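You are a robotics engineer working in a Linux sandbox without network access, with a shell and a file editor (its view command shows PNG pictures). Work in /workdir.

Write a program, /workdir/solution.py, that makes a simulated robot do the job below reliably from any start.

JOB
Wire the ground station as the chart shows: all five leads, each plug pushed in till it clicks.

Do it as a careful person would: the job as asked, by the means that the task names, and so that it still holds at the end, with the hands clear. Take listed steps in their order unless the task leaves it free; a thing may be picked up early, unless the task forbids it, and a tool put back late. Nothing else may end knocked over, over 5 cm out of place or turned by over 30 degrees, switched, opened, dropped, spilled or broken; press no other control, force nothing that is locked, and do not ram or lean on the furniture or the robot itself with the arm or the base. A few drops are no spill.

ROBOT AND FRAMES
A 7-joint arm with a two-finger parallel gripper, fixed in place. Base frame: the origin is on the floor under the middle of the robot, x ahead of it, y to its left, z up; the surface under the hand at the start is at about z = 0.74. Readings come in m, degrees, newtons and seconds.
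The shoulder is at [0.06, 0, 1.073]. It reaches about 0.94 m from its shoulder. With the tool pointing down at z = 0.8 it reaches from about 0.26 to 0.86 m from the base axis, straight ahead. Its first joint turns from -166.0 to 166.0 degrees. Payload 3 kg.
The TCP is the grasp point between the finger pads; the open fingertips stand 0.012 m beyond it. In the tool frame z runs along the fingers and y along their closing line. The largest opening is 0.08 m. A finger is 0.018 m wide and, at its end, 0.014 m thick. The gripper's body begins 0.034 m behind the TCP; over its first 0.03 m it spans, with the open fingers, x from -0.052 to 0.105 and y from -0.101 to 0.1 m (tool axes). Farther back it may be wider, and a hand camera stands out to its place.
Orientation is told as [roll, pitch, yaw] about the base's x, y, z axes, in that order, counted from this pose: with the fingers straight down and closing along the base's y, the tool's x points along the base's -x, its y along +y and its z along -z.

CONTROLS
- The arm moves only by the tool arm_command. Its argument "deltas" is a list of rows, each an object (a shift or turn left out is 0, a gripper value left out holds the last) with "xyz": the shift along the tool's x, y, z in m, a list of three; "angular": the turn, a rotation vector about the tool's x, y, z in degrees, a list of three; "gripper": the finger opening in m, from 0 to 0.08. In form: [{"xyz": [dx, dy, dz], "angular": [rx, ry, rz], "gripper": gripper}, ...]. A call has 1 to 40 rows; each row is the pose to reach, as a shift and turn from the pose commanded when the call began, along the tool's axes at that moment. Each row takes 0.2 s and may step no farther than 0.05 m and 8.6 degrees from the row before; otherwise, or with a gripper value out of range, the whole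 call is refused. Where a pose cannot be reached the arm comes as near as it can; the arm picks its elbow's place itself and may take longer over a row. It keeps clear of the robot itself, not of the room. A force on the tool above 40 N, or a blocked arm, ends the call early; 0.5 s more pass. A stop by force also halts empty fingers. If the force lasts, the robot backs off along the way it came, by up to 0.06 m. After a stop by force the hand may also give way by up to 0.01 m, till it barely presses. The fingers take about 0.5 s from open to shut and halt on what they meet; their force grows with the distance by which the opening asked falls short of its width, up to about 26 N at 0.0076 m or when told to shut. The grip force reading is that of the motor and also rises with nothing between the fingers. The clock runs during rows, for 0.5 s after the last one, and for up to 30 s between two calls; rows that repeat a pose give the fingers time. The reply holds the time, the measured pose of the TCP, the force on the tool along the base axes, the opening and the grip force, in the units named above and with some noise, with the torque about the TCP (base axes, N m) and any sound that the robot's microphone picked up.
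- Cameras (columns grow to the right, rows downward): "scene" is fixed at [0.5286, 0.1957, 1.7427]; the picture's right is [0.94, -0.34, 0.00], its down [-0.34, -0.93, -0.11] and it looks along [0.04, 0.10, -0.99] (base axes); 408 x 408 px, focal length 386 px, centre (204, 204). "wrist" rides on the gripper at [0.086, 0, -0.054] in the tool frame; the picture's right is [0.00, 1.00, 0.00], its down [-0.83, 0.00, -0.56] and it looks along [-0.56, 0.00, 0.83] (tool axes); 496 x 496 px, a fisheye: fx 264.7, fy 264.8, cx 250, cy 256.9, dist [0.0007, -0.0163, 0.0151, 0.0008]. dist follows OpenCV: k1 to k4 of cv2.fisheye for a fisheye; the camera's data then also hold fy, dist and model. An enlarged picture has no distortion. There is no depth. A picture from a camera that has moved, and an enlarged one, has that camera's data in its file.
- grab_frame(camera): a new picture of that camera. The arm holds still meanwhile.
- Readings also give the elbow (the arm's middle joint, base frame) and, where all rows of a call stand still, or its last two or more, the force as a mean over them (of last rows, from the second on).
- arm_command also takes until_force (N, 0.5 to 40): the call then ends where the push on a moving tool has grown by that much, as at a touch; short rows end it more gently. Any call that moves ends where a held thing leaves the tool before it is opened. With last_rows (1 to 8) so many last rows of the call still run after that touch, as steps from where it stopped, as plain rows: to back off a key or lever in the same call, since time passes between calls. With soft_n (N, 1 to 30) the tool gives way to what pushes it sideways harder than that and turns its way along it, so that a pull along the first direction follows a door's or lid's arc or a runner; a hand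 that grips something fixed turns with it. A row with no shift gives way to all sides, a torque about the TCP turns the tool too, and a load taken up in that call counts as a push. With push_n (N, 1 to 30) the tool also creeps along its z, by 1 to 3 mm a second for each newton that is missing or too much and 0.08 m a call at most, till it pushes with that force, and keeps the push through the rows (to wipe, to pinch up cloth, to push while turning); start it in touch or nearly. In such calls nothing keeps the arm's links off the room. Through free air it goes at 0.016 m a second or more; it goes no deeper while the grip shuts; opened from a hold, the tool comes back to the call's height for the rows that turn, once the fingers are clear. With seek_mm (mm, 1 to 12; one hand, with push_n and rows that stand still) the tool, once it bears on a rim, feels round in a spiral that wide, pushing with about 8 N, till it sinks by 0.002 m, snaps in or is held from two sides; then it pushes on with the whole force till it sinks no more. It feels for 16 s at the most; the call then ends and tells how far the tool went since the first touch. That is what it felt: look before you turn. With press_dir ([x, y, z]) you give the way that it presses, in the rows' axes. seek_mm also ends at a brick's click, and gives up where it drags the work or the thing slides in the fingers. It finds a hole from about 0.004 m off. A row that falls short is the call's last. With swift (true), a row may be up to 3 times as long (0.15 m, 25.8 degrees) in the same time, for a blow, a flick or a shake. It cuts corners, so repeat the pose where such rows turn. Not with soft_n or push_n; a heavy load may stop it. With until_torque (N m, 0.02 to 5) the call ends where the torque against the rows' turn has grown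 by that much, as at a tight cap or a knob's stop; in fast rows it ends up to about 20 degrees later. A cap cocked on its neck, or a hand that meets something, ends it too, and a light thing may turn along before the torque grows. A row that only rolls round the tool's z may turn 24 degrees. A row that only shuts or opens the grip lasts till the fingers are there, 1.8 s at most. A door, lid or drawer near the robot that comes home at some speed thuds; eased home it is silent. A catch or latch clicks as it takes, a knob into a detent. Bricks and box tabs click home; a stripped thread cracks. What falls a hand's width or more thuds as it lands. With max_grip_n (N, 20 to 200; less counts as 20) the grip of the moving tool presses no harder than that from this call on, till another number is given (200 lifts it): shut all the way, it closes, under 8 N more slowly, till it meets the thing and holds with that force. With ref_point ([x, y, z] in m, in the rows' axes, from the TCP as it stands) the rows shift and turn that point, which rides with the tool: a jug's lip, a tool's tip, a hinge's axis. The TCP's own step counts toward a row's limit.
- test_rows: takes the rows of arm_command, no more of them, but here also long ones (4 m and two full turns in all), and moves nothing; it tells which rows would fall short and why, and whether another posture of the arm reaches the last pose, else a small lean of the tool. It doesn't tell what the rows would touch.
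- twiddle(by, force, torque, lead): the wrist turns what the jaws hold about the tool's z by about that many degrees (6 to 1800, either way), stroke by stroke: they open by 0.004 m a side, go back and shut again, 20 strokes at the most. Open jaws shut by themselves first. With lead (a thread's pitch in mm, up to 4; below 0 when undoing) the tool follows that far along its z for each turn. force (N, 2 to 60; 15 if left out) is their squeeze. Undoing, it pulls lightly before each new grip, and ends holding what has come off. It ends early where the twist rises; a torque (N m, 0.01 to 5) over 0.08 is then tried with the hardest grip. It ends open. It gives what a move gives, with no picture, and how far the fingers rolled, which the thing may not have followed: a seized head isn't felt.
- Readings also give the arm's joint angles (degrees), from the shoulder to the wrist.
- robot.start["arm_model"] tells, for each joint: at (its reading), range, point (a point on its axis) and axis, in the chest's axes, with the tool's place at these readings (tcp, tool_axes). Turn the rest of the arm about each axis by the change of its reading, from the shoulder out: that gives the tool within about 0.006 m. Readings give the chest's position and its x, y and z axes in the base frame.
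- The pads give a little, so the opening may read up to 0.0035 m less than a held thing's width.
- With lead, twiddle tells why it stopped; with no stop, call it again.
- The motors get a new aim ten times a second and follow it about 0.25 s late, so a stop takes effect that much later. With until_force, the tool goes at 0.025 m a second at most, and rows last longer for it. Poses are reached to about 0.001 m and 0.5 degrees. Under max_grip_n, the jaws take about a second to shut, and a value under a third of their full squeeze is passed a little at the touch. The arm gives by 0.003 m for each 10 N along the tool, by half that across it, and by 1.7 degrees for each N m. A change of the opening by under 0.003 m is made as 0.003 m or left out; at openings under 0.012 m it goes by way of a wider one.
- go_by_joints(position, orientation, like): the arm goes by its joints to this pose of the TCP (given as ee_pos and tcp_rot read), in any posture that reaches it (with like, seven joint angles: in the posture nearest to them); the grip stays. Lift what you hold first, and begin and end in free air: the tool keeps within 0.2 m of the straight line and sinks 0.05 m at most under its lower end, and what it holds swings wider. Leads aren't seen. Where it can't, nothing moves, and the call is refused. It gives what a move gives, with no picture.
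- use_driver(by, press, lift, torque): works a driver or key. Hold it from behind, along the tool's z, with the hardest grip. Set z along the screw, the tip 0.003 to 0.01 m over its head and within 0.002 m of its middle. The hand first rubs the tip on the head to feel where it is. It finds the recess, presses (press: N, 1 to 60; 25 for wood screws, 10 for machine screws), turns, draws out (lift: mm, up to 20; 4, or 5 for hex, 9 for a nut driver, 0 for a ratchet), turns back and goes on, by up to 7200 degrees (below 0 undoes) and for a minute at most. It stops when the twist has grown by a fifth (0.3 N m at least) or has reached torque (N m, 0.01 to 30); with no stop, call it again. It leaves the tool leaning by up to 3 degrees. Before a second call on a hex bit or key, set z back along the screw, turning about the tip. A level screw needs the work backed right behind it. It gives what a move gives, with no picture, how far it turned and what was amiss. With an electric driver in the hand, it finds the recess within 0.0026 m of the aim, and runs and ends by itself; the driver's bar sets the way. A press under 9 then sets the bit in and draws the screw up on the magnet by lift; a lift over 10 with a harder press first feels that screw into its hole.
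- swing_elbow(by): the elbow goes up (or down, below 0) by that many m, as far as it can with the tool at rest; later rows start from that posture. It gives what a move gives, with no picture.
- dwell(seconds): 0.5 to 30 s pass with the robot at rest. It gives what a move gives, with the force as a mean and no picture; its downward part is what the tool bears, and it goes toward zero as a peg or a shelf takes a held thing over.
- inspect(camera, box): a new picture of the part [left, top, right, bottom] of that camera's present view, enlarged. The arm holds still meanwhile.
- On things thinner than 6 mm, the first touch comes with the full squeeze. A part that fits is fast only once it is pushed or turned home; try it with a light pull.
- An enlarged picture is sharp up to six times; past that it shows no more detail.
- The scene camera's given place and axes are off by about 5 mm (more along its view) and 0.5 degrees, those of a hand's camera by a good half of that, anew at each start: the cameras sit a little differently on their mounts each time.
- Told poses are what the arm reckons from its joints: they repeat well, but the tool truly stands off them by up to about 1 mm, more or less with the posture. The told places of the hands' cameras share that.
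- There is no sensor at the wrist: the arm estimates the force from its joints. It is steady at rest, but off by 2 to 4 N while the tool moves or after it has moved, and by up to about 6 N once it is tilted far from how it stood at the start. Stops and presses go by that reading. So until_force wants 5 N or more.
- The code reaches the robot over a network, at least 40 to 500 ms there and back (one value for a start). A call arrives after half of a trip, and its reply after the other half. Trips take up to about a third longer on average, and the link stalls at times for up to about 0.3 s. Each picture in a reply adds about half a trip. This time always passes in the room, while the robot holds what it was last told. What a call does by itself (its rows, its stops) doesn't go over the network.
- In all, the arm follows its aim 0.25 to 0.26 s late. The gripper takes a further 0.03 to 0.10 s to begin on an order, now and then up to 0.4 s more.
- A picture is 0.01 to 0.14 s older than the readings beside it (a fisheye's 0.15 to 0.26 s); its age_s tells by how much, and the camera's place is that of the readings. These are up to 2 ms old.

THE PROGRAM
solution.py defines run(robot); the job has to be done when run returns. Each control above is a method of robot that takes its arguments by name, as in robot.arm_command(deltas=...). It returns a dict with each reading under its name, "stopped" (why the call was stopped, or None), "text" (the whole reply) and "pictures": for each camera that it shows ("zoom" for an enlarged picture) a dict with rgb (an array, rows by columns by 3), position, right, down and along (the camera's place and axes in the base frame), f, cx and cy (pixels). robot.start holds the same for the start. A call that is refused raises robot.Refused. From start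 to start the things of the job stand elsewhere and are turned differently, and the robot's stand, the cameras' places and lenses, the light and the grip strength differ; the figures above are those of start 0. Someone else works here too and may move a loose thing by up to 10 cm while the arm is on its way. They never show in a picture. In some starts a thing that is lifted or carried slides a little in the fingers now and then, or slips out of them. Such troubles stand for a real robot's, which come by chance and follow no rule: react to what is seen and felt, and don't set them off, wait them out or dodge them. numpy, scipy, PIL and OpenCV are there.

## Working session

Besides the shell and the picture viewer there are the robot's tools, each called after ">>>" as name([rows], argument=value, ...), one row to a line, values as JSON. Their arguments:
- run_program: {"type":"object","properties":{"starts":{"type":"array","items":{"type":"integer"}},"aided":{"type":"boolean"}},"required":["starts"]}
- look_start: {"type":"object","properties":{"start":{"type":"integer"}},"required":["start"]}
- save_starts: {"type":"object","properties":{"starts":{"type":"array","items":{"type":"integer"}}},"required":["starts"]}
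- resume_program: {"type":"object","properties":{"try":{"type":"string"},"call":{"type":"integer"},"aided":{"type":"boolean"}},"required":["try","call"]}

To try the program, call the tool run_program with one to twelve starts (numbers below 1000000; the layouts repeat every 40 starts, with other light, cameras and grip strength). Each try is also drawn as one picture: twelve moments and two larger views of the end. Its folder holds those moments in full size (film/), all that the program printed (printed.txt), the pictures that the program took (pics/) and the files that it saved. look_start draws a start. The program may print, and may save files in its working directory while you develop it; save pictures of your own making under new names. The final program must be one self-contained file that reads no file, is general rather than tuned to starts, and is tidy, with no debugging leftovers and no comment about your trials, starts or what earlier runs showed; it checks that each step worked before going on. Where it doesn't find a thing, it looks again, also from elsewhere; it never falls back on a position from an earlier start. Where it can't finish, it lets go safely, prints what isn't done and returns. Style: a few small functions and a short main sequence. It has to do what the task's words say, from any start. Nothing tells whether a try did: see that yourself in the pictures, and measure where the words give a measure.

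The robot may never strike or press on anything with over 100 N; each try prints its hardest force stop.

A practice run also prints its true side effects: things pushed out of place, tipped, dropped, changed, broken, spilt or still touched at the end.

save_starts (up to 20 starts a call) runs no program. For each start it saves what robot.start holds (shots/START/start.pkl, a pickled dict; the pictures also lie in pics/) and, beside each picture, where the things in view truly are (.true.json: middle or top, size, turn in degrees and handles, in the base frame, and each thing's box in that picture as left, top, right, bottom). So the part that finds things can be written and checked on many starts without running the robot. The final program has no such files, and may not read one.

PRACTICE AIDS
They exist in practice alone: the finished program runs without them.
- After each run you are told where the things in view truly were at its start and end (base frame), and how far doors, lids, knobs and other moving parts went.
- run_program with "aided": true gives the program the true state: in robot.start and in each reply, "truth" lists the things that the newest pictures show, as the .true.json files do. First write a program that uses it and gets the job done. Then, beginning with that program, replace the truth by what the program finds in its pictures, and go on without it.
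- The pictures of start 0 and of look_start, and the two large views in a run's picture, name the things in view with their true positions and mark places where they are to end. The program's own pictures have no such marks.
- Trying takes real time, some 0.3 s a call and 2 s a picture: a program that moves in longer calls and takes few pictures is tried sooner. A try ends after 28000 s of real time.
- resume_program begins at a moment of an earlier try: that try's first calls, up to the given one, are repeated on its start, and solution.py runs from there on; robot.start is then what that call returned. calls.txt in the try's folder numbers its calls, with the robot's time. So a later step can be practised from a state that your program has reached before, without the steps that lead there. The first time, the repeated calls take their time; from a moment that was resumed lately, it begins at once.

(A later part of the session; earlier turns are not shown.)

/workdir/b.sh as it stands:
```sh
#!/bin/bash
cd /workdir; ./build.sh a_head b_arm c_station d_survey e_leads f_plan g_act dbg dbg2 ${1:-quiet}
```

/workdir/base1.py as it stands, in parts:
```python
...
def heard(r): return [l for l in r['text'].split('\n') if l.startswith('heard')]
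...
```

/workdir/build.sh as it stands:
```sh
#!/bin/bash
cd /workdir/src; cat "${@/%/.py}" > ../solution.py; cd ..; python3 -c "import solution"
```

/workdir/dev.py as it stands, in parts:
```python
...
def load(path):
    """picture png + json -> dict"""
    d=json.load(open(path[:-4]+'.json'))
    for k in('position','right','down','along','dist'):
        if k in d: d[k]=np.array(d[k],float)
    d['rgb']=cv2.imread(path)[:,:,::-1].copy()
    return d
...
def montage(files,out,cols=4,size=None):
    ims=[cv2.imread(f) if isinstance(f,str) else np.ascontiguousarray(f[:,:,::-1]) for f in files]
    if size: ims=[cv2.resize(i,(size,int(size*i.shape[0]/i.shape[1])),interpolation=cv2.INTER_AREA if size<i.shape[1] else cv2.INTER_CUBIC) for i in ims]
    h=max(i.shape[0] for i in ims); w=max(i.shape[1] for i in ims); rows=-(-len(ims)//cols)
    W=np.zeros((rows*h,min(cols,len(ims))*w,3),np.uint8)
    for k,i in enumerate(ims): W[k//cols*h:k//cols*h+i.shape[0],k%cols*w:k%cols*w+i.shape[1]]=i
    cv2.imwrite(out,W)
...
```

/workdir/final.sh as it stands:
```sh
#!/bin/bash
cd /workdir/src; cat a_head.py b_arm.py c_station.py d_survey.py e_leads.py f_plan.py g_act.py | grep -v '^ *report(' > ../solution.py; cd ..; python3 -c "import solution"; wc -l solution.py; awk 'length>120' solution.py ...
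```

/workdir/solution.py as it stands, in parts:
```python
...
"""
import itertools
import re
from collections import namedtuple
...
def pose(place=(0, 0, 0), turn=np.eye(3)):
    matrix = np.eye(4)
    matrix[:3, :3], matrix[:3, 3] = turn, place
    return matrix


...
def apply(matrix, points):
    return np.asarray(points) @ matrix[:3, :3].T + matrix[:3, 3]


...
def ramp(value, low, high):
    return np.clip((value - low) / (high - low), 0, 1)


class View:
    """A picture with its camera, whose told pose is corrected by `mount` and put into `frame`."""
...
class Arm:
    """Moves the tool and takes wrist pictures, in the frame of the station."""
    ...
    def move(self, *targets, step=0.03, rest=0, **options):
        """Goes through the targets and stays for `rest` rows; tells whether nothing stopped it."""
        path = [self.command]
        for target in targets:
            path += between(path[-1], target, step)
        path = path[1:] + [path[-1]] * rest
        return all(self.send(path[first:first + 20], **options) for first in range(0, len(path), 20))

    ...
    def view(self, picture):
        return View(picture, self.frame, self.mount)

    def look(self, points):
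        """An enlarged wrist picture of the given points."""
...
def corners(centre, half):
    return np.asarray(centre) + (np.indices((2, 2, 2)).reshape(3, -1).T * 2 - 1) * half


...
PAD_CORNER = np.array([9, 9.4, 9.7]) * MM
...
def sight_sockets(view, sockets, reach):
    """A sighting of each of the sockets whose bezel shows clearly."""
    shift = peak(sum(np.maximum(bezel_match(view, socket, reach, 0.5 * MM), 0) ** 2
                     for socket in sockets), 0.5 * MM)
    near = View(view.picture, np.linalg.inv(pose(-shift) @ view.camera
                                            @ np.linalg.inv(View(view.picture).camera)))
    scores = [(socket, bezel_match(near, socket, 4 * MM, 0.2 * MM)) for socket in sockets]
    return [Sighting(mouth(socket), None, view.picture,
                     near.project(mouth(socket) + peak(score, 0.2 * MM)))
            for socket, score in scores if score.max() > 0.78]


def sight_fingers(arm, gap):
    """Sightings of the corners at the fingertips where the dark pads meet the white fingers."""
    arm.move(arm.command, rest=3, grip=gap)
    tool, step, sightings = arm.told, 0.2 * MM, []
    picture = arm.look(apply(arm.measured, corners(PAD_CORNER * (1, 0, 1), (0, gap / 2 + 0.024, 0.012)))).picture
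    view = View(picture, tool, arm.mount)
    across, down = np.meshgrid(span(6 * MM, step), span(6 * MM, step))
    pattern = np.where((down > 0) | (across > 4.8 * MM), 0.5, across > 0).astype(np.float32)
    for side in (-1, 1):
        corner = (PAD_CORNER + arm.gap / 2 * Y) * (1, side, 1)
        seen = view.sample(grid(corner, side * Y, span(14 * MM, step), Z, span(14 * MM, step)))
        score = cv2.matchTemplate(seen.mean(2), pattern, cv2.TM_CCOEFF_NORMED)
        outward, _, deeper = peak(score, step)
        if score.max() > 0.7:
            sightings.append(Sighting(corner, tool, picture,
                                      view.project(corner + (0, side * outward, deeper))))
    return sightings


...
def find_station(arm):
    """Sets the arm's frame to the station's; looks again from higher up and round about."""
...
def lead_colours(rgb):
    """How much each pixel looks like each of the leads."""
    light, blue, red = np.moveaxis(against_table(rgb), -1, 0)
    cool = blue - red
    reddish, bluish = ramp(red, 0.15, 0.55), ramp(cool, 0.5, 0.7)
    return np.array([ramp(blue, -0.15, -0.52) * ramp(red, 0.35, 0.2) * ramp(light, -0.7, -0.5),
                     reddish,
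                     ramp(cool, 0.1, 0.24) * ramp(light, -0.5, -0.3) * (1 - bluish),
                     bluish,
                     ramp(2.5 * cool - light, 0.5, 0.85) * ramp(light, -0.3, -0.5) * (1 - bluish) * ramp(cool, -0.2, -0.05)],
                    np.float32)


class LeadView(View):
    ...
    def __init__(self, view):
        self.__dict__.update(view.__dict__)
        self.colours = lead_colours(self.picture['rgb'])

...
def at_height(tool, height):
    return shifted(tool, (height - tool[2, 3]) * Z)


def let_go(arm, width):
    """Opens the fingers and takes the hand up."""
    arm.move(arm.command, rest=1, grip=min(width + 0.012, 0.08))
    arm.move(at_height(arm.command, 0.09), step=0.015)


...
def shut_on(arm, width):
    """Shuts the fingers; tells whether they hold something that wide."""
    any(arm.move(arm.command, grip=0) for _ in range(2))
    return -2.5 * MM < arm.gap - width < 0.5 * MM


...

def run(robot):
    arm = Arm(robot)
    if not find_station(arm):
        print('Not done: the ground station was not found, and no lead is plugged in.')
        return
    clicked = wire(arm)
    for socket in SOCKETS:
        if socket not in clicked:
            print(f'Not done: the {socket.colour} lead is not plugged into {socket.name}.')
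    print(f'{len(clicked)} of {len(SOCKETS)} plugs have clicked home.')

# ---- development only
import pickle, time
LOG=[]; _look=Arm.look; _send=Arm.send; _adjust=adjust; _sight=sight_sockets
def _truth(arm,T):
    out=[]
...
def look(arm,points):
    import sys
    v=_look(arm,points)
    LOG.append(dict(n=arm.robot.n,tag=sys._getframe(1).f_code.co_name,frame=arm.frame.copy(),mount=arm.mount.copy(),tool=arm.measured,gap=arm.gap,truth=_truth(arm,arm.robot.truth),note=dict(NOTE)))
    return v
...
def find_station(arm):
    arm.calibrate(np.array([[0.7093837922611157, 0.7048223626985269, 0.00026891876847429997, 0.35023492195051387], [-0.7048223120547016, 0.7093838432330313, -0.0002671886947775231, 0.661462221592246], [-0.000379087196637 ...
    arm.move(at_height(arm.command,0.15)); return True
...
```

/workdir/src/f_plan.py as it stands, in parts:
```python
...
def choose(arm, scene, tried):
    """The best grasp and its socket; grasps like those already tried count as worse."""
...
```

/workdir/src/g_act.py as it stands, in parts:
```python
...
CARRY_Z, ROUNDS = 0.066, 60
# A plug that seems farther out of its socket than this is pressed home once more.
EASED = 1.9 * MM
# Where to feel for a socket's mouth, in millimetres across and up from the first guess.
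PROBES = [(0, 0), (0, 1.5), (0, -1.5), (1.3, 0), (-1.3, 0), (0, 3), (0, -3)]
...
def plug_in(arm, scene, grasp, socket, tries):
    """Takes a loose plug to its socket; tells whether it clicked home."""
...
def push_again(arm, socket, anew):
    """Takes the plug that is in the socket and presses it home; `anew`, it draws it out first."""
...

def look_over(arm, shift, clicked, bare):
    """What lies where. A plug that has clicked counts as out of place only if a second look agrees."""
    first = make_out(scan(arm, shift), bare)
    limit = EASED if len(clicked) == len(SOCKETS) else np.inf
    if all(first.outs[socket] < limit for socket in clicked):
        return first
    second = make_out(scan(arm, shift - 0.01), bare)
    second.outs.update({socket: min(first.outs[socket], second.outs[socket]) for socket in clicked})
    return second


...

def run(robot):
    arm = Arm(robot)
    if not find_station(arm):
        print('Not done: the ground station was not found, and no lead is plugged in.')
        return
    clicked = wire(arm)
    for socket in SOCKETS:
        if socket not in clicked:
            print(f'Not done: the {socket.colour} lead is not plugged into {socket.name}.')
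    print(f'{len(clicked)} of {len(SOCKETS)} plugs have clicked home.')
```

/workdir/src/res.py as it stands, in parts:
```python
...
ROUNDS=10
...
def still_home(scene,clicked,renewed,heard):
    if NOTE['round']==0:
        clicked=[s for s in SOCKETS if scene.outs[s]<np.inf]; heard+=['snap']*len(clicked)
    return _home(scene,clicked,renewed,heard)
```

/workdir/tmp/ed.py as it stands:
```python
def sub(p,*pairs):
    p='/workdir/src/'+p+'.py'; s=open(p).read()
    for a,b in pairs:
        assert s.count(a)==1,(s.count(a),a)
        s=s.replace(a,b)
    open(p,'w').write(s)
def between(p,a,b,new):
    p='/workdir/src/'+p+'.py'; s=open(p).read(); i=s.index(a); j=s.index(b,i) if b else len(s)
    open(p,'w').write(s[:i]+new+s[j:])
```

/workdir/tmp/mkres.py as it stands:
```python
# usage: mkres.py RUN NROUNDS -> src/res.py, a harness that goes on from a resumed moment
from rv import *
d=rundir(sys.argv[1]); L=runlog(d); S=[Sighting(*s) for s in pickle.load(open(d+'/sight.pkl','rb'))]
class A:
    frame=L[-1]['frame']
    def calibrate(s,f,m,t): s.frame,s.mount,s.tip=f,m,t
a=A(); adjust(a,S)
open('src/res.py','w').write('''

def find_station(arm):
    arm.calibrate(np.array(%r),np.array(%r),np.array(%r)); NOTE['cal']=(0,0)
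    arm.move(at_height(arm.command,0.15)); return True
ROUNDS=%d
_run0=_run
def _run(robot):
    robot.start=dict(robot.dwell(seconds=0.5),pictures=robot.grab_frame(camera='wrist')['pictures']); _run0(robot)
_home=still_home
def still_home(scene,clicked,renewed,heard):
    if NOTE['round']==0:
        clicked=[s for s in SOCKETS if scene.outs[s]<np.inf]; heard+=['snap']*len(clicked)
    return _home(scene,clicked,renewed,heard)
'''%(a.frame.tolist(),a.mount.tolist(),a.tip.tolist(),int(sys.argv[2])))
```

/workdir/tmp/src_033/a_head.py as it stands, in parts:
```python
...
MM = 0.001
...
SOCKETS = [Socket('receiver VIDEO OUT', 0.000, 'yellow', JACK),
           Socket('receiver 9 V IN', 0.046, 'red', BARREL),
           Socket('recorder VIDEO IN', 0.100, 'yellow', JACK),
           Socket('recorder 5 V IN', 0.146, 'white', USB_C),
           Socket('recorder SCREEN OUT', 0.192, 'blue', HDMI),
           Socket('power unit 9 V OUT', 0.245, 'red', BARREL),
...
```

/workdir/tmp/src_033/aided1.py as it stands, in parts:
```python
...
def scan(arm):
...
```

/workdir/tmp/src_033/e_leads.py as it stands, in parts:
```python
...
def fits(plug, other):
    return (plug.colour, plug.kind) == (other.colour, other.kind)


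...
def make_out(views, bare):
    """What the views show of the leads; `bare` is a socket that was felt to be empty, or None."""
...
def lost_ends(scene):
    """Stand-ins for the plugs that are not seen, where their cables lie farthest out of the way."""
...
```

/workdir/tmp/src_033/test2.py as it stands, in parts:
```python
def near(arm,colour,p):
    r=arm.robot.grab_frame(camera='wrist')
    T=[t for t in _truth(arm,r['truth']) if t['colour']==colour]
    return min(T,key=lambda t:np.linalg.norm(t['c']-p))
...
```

View /workdir/tmp/m.png

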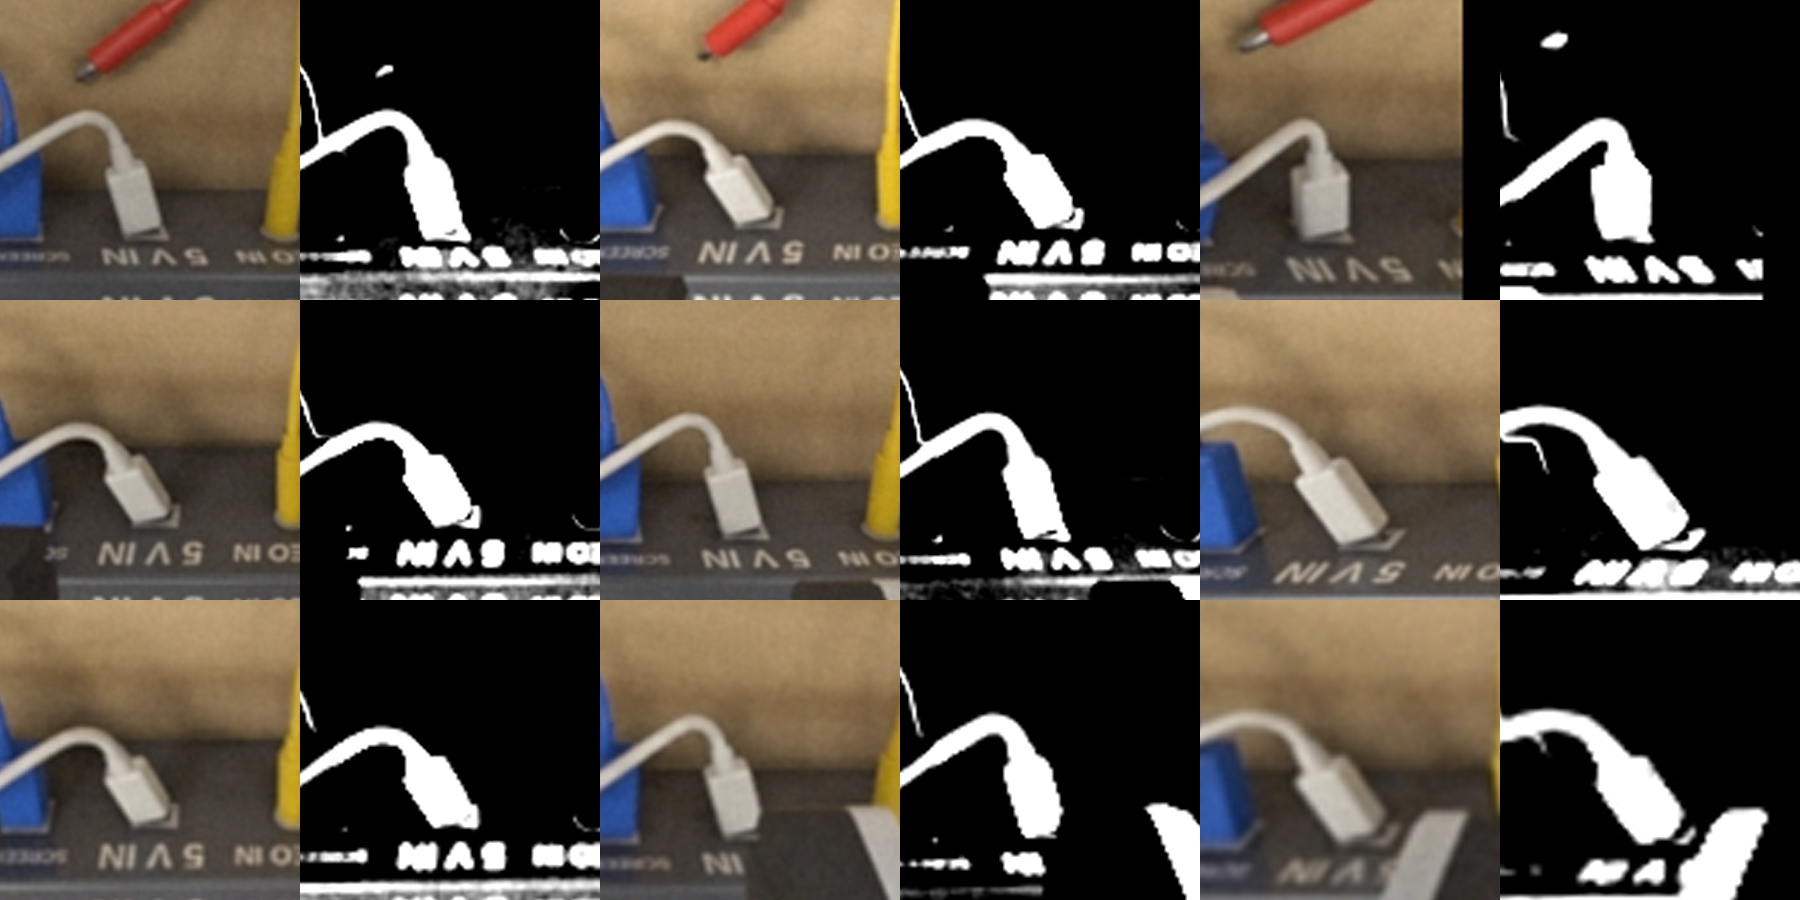

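```bash
cd /workdir/tmp && cat > e14.py <<'EOF'
from ed import *
sub('g_act',
("# A plug that seems farther out of its socket than this is pressed home once more.\nEASED = 1.9 * MM\n",""))
between('g_act','def look_over(','def run(robot)','''# How far out a latched plug may seem before it is pressed again, and how far it counts as out if unseen.
EASED, ASKEW = 1.9 * MM, 8 * MM


def look_over(arm, shift, bare, last):
    """What lies where. In the `last` check, a plug counts as out of place only if a second look agrees."""
    scene = make_out(scan(arm, shift), bare)
    if last and max(scene.outs.values()) > EASED:
        again = make_out(scan(arm, shift - 0.01), bare)
        scene.outs.update({socket: min(scene.outs[socket], again.outs[socket]) for socket in SOCKETS})
    return scene


def still_home(scene, clicked, renewed, heard):
    """Of the sockets whose plugs have clicked, those that have kept them.

    Every snap is one more plug at home and every pop one fewer; the pictures tell which it was.
    """
    kept = sorted(clicked, key=lambda socket: scene.outs[socket] - 6 * MM * renewed.count(socket))
    return kept[:max(heard.count('snap') - heard.count('pop'), 0)]


def wire(arm):
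    """Plugs in one end after another, looking the table over each time; gives the sockets done."""
    clicked, tried, renewed, pressed, bare, blind = [], [], [], [], None, 0
    for turn in range(ROUNDS + 1):
        scene = look_over(arm, (0, 0.012, -0.012)[turn % 3] + 0.02 * blind, bare, len(clicked) == len(SOCKETS))
        clicked, bare = still_home(scene, clicked, renewed, arm.heard), None
        scene.outs.update({socket: min(scene.outs[socket], ASKEW) for socket in clicked})
        eased = [socket for socket in clicked if scene.outs[socket] > EASED + 4 * MM * pressed.count(socket)]
        hanging = [socket for socket in SOCKETS if scene.outs[socket] < np.inf and socket not in clicked]
        if (len(clicked) == len(SOCKETS) and not eased) or blind == 4 or turn == ROUNDS:
            return clicked
        if len(clicked) == len(SOCKETS):
            pressed += eased
            for socket in eased:
                if not push_again(arm, socket, False) and scene.outs[socket] == ASKEW:
                    clicked.remove(socket)
        elif hanging:
            renewed.append(min(hanging, key=renewed.count))
            if push_again(arm, renewed[-1], True):
                clicked.append(renewed[-1])
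            else:
                bare = renewed[-1]
        else:
            plugs = scene.plugs + (lost_ends(scene) if blind % 2 else [])
            grasp, socket = choose(arm, scene._replace(plugs=plugs), tried)
            blind = 0 if grasp else blind + 1
            if grasp and plug_in(arm, scene, grasp, socket, sum(fits(old.plug, socket) for old in tried)):
                clicked.append(socket)
            elif grasp:
                tried.append(grasp)


''')
EOF
python3 e14.py; cd ..; ./py tmp/mkres.py 036_start93 4; sed -i 's/clicked=\[s for s in SOCKETS if scene.outs\[s\]<np.inf\]/clicked=list(SOCKETS)/' src/res.py; ./build.sh a_head b_arm c_station d_survey e_leads f_plan g_act dbg dbg2 verbose res; ./py -c "
import pickle; print([s['n'] for s in pickle.load(open('runs/036_start93/scenes.pkl','rb'))])"
```

```text
[38, 70, 102, 136, 169, 200, 231, 264, 296, 330, 342, 392, 404, 416, 448, 460, 484, 496]
```

>>> resume_program(try="036_start93", call=416)

```text
start 93: the program ran to its end; ended at 710 s after 62 calls; force stops 0; side effects: none; picture: runs/040_start93/film.png
truly, at the start (base frame, m): yellow lead middle [0.346, 0.408, 0.744]; yellow lead plug middle [0.362, 0.505, 0.745], turned -24.0 degrees; yellow lead plug middle [0.406, 0.488, 0.745], turned -24.0 degrees; red lead middle [0.342, 0.369, 0.743]; red lead plug middle [0.437, 0.437, 0.746], turned -65.0 degrees; red lead plug middle [0.457, 0.393, 0.745], turned -65.0 degrees; white lead middle [0.457, 0.271, 0.742]; white lead plug middle [0.497, 0.364, 0.744], turned -36.0 degrees; white lead plug middle [0.535, 0.335, 0.744], turned -36.0 degrees; blue lead middle [0.544, 0.214, 0.742]; blue lead plug middle [0.586, 0.324, 0.745], turned -33.0 degrees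; blue lead plug middle [0.627, 0.298, 0.745], turned -33.0 degrees; black lead middle [0.623, 0.145, 0.742]; black lead plug middle [0.656, 0.237, 0.745], turned -34.0 degrees; black lead plug middle [0.696, 0.211, 0.745], turned -34.0 degrees
truly, at the end (base frame, m): yellow lead middle [0.382, 0.481, 0.763]; yellow lead plug middle [0.415, 0.582, 0.776], turned -45.0 degrees; yellow lead plug middle [0.485, 0.511, 0.776], turned -45.0 degrees; red lead middle [0.44, 0.406, 0.757]; red lead plug middle [0.445, 0.547, 0.776], turned -45.0 degrees; red lead plug middle [0.585, 0.406, 0.776], turned -46.0 degrees; white lead middle [0.545, 0.374, 0.792]; white lead plug middle [0.517, 0.477, 0.776], turned -45.0 degrees; white lead plug middle [0.619, 0.374, 0.776], turned -45.0 degrees; blue lead middle [0.56, 0.295, 0.758]; blue lead plug middle [0.548, 0.443, 0.776], turned -45.0 degrees; blue lead plug middle [0.694, 0.297, 0.776], turned -45.0 degrees; black lead middle [0.623, 0.24, 0.762]; black lead plug middle [0.649, 0.34, 0.777], turned -47.0 degrees; black lead plug middle [0.731, 0.261, 0.776], turned -45.0 degrees; wiring chart middle [0.707, 0.59, 0.888], turned -49.0 degrees
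r0 n15 PRESS 9 out 2.3 pus 0.57 OK
r0 n15 PRESS 3 out inf pus 4.2 OK
10 of 10 plugs have clicked home.
rounds 2 cal 0 0.00 outs [1.8, 1.0, 1.2, 0.2, 0.8, 1.0, 0.5, 1.5, 0.5, 2.0] real 50
```

```bash
cd /workdir && ./py -c "
import json
for n in ('scene','wrist'):
    t=json.load(open('shots/3/pics/000_%s.true.json'%n))
    for x in (t if isinstance(t,list) else t.get('things',t)):
        if 'chart' in x['name']: print(n,x)
"; ls runs/036_start80/pics | head -5; ls runs/036_start80; ls pics | head
```

```text
000_scene.json
000_scene.png
000_wrist.json
000_wrist.png
003_wrist.json
calls.txt
film
film.png
lines.txt
log.pkl
pics
printed.txt
scenes.pkl
sight.pkl
solution.py
```

```bash
cd /workdir && ./py -c "
import json,glob
n=0
for s in range(40):
  for c in ('scene','wrist'):
    t=json.load(open('shots/%d/pics/000_%s.true.json'%(s,c)))
    L=t if isinstance(t,list) else t.get('things',[])
    for x in L:
        if 'chart' in x['name']:
            n+=1
            if n<3: print(s,c,x)
print(n)
"; cat dev.py | head -40
```

```text
13 scene {'name': 'wiring chart', 'centre': [0.707, 0.59, 0.888], 'size': [0.42, 0.168, 0.295], 'yaw': -49.0, 'tilt': 0, 'foot_top_z': [0.74, 1.035], 'box': [254, 58, 408, 251]}
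13 wrist {'name': 'wiring chart', 'centre': [0.707, 0.59, 0.888], 'size': [0.42, 0.168, 0.295], 'yaw': -49.0, 'tilt': 0, 'foot_top_z': [0.74, 1.035], 'box': [263, 248, 538, 467]}
2
import json,pickle,glob,numpy as np,cv2
def load(path):
    """picture png + json -> dict"""
    d=json.load(open(path[:-4]+'.json'))
    for k in('position','right','down','along','dist'):
        if k in d: d[k]=np.array(d[k],float)
    d['rgb']=cv2.imread(path)[:,:,::-1].copy()
    return d
def start(s): return pickle.load(open(f'/workdir/shots/{s}/start.pkl','rb'))
def truth(s):
    T={}
    for c in('scene','wrist'):
        for t in json.load(open(f'/workdir/shots/{s}/pics/000_{c}.true.json'))['things']:
            T[(t['name'],tuple(t['centre']))]=t
    return list(T.values())
def axes(p): return np.array([p['right'],p['down'],p['along']])
def project(p,X):
    c=(np.asarray(X,float)-p['position'])@axes(p).T
    if p.get('model')=='fisheye':
        r=np.hypot(c[...,0],c[...,1]); t=np.arctan2(r,c[...,2]); k=p['dist']
        td=t*(1+k[0]*t**2+k[1]*t**4+k[2]*t**6+k[3]*t**8); s=td/np.maximum(r,1e-9)
    else: s=1/c[...,2]
    return np.stack([p['cx']+p['f']*c[...,0]*s,p['cy']+p.get('fy',p['f'])*c[...,1]*s],-1)
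def ray(p,uv):
    uv=np.asarray(uv,float)
    x=(uv[...,0]-p['cx'])/p['f']; y=(uv[...,1]-p['cy'])/p.get('fy',p['f'])
    if p.get('model')=='fisheye':
        td=np.hypot(x,y); t=td.copy(); k=p['dist']
        for _ in range(10): t=td/(1+k[0]*t**2+k[1]*t**4+k[2]*t**6+k[3]*t**8)
        s=np.sin(t)/np.maximum(td,1e-9); c=np.stack([x*s,y*s,np.cos(t)],-1)
    else:
        c=np.stack([x,y,np.ones_like(x)],-1); c/=np.linalg.norm(c,axis=-1,keepdims=True)
    return c@axes(p)
def onz(p,uv,z):
    d=ray(p,uv); return p['position']+d*((z-p['position'][2])/d[...,2])[...,None]
def save(path,rgb): cv2.imwrite(path,np.ascontiguousarray(rgb[:,:,::-1]))
def montage(files,out,cols=4,size=None):
    ims=[cv2.imread(f) if isinstance(f,str) else np.ascontiguousarray(f[:,:,::-1]) for f in files]
    if size: ims=[cv2.resize(i,(size,int(size*i.shape[0]/i.shape[1])),interpolation=cv2.INTER_AREA if size<i.shape[1] else cv2.INTER_CUBIC) for i in ims]
    h=max(i.shape[0] for i in ims); w=max(i.shape[1] for i in ims); rows=-(-len(ims)//cols)
```

View /workdir/runs/036_start101/film.png

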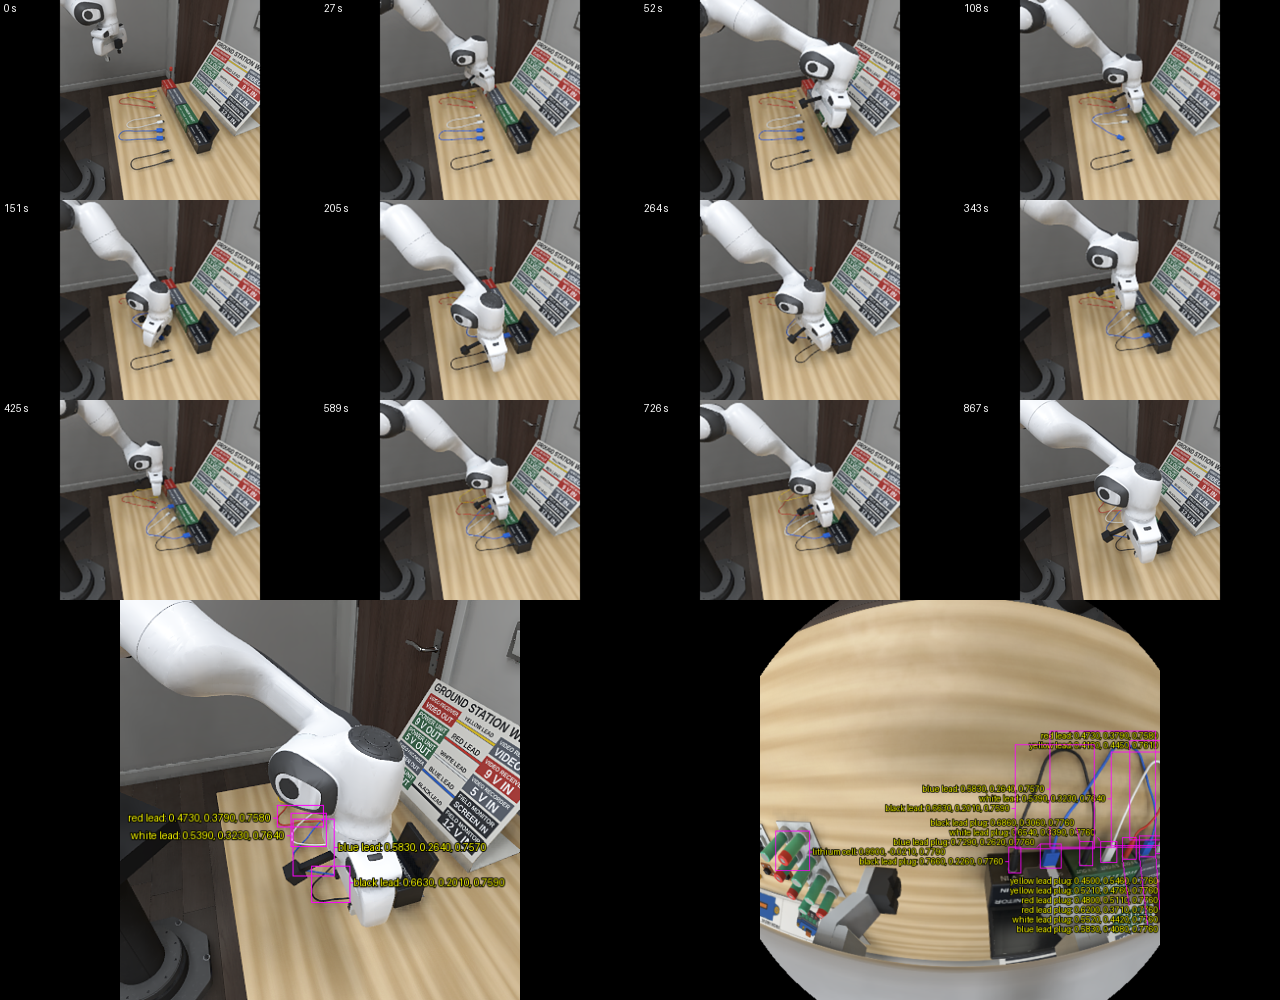

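```bash
cd /workdir && ls runs/036_start101/film | head -3; cat > tmp/t_ch.py <<'EOF'
from dev import *
import re
by={}
for d in sorted(glob.glob('runs/*')):
    s=int(d.split('start')[1]); f=sorted(glob.glob(d+'/film/*'))
    if f and int(d[5:8])>=15 and int(d[5:8]) in (15,16,22,23,24,25,33,36): by[s%40]=f[0]
print(sorted(set(range(40))-set(by)))
ims=[]
for k in sorted(by):
    im=cv2.imread(by[k])[...,::-1]; h,w=im.shape[:2]
    c=cv2.resize(im[int(.08*h):int(.72*h),int(.5*w):],(200,256),interpolation=cv2.INTER_AREA).copy(); cv2.putText(c,str(k),(3,15),0,0.5,(255,0,255),1); ims.append(c)
montage(ims,'tmp/m.png',10)
EOF
./py tmp/t_ch.py
```

```text
00_0s.png
01_27s.png
02_52s.png
[]
```

View /workdir/tmp/m.png

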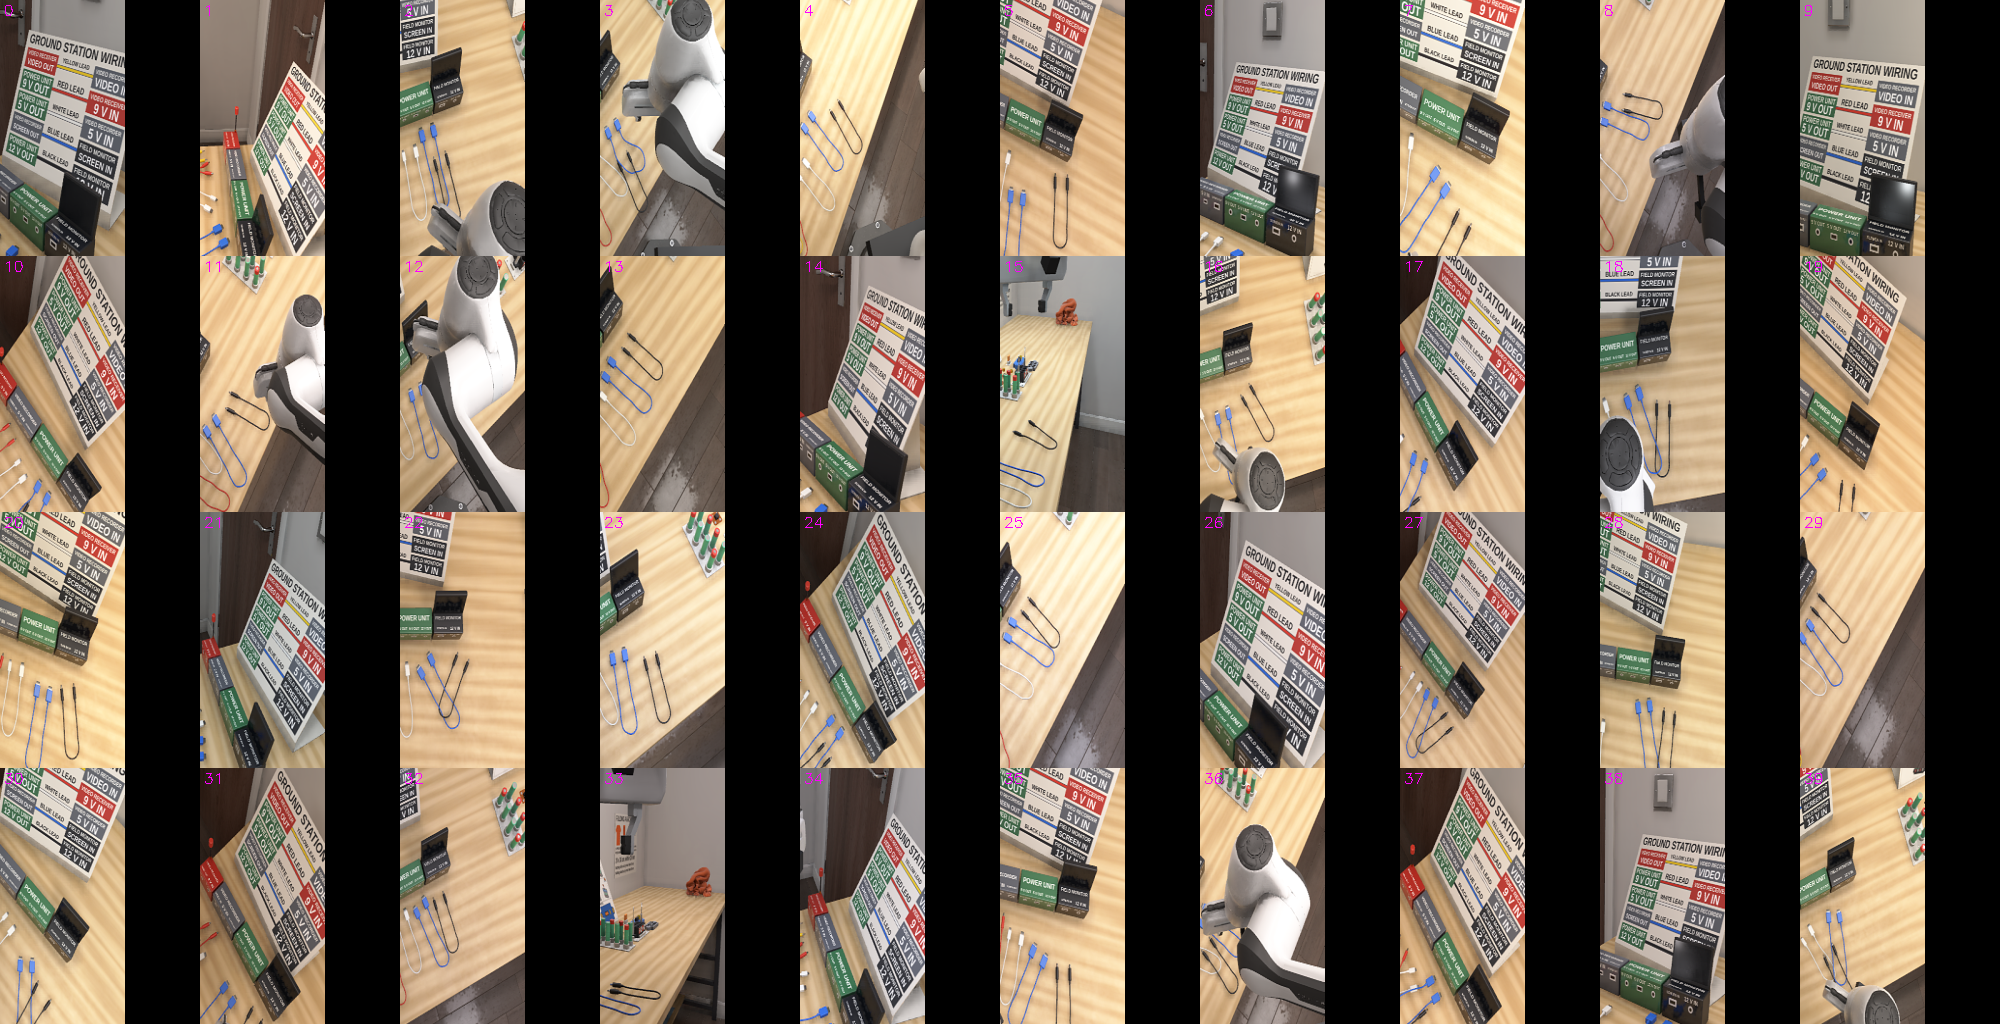

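```bash
cd /workdir/tmp && cat > e15.py <<'EOF'
from ed import *
sub('a_head',("import itertools\n","import copy\nimport itertools\n"))
sub('d_survey',
("""    near = View(view.picture, np.linalg.inv(pose(-shift) @ view.camera
                                            @ np.linalg.inv(View(view.picture).camera)))
""","""    near = copy.copy(view)
    near.eye = view.eye - shift
"""),
("""    picture = arm.look(apply(arm.measured, corners(PAD_CORNER * (1, 0, 1), (0, gap / 2 + 0.024, 0.012)))).picture
""","""    tips = corners(PAD_CORNER * (1, 0, 1), (0, gap / 2 + 0.024, 0.012))
    picture = arm.look(apply(arm.measured, tips)).picture
"""))
sub('e_leads',
("        self.__dict__.update(view.__dict__)\n","        self.picture, self.camera, self.eye = view.picture, view.camera, view.eye\n"),
("""    return np.array([ramp(blue, -0.15, -0.52) * ramp(red, 0.35, 0.2) * ramp(light, -0.7, -0.5),
                     reddish,
                     ramp(cool, 0.1, 0.24) * ramp(light, -0.5, -0.3) * (1 - bluish),
                     bluish,
                     ramp(2.5 * cool - light, 0.5, 0.85) * ramp(light, -0.3, -0.5) * (1 - bluish) * ramp(cool, -0.2, -0.05)],
                    np.float32)
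""","""    yellowish = ramp(blue, -0.15, -0.52) * ramp(red, 0.35, 0.2) * ramp(light, -0.7, -0.5)
    pale = ramp(cool, 0.1, 0.24) * ramp(light, -0.5, -0.3)
    dark = ramp(2.5 * cool - light, 0.5, 0.85) * ramp(light, -0.3, -0.5) * ramp(cool, -0.2, -0.05)
    return np.array([yellowish, reddish, pale * (1 - bluish), bluish, dark * (1 - bluish)], np.float32)
"""))
sub('g_act',
("    any(arm.move(arm.command, grip=0) for _ in range(2))\n","    if not arm.move(arm.command, grip=0):\n        arm.move(arm.command, grip=0)\n"),
("""def wire(arm):
    \"\"\"Plugs in one end after another, looking the table over each time; gives the sockets done.\"\"\"
    clicked, tried, renewed, pressed, bare, blind = [], [], [], [], None, 0
""","""def wire(arm, clicked):
    \"\"\"Plugs in one end after another, looking the table over each time; `clicked` lists the sockets done.\"\"\"
    tried, renewed, pressed, bare, blind = [], [], [], None, 0
"""),
("        clicked, bare = still_home(scene, clicked, renewed, arm.heard), None\n","        clicked[:], bare = still_home(scene, clicked, renewed, arm.heard), None\n"),
("turn == ROUNDS:\n            return clicked\n","turn == ROUNDS:\n            return\n"))
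between('g_act','def run(robot)',None,'''def run(robot):
    arm, clicked = Arm(robot), []
    try:
        if find_station(arm):
            wire(arm, clicked)
        else:
            print('The ground station was not found.')
    except robot.Refused as refusal:
        print(f'The robot refused a call: {refusal}')
        let_go(arm, arm.gap)
    for socket in SOCKETS:
        if socket not in clicked:
            print(f'Not done: the {socket.colour} lead is not plugged into {socket.name}.')
    print(f'{len(clicked)} of {len(SOCKETS)} plugs have clicked home.')
''')
sub('g_act',("    arm.move(at_height(arm.command, 0.09), step=0.015)\n","    arm.move(at_height(arm.command, max(arm.command[2, 3], 0.09)), step=0.015)\n"))
EOF
python3 e15.py; cd ..; ./final.sh; awk '{ if (length>110) n++ } END {print n" lines >110"}' solution.py; ./b.sh
```

```text
1157 solution.py
10 lines >110
```

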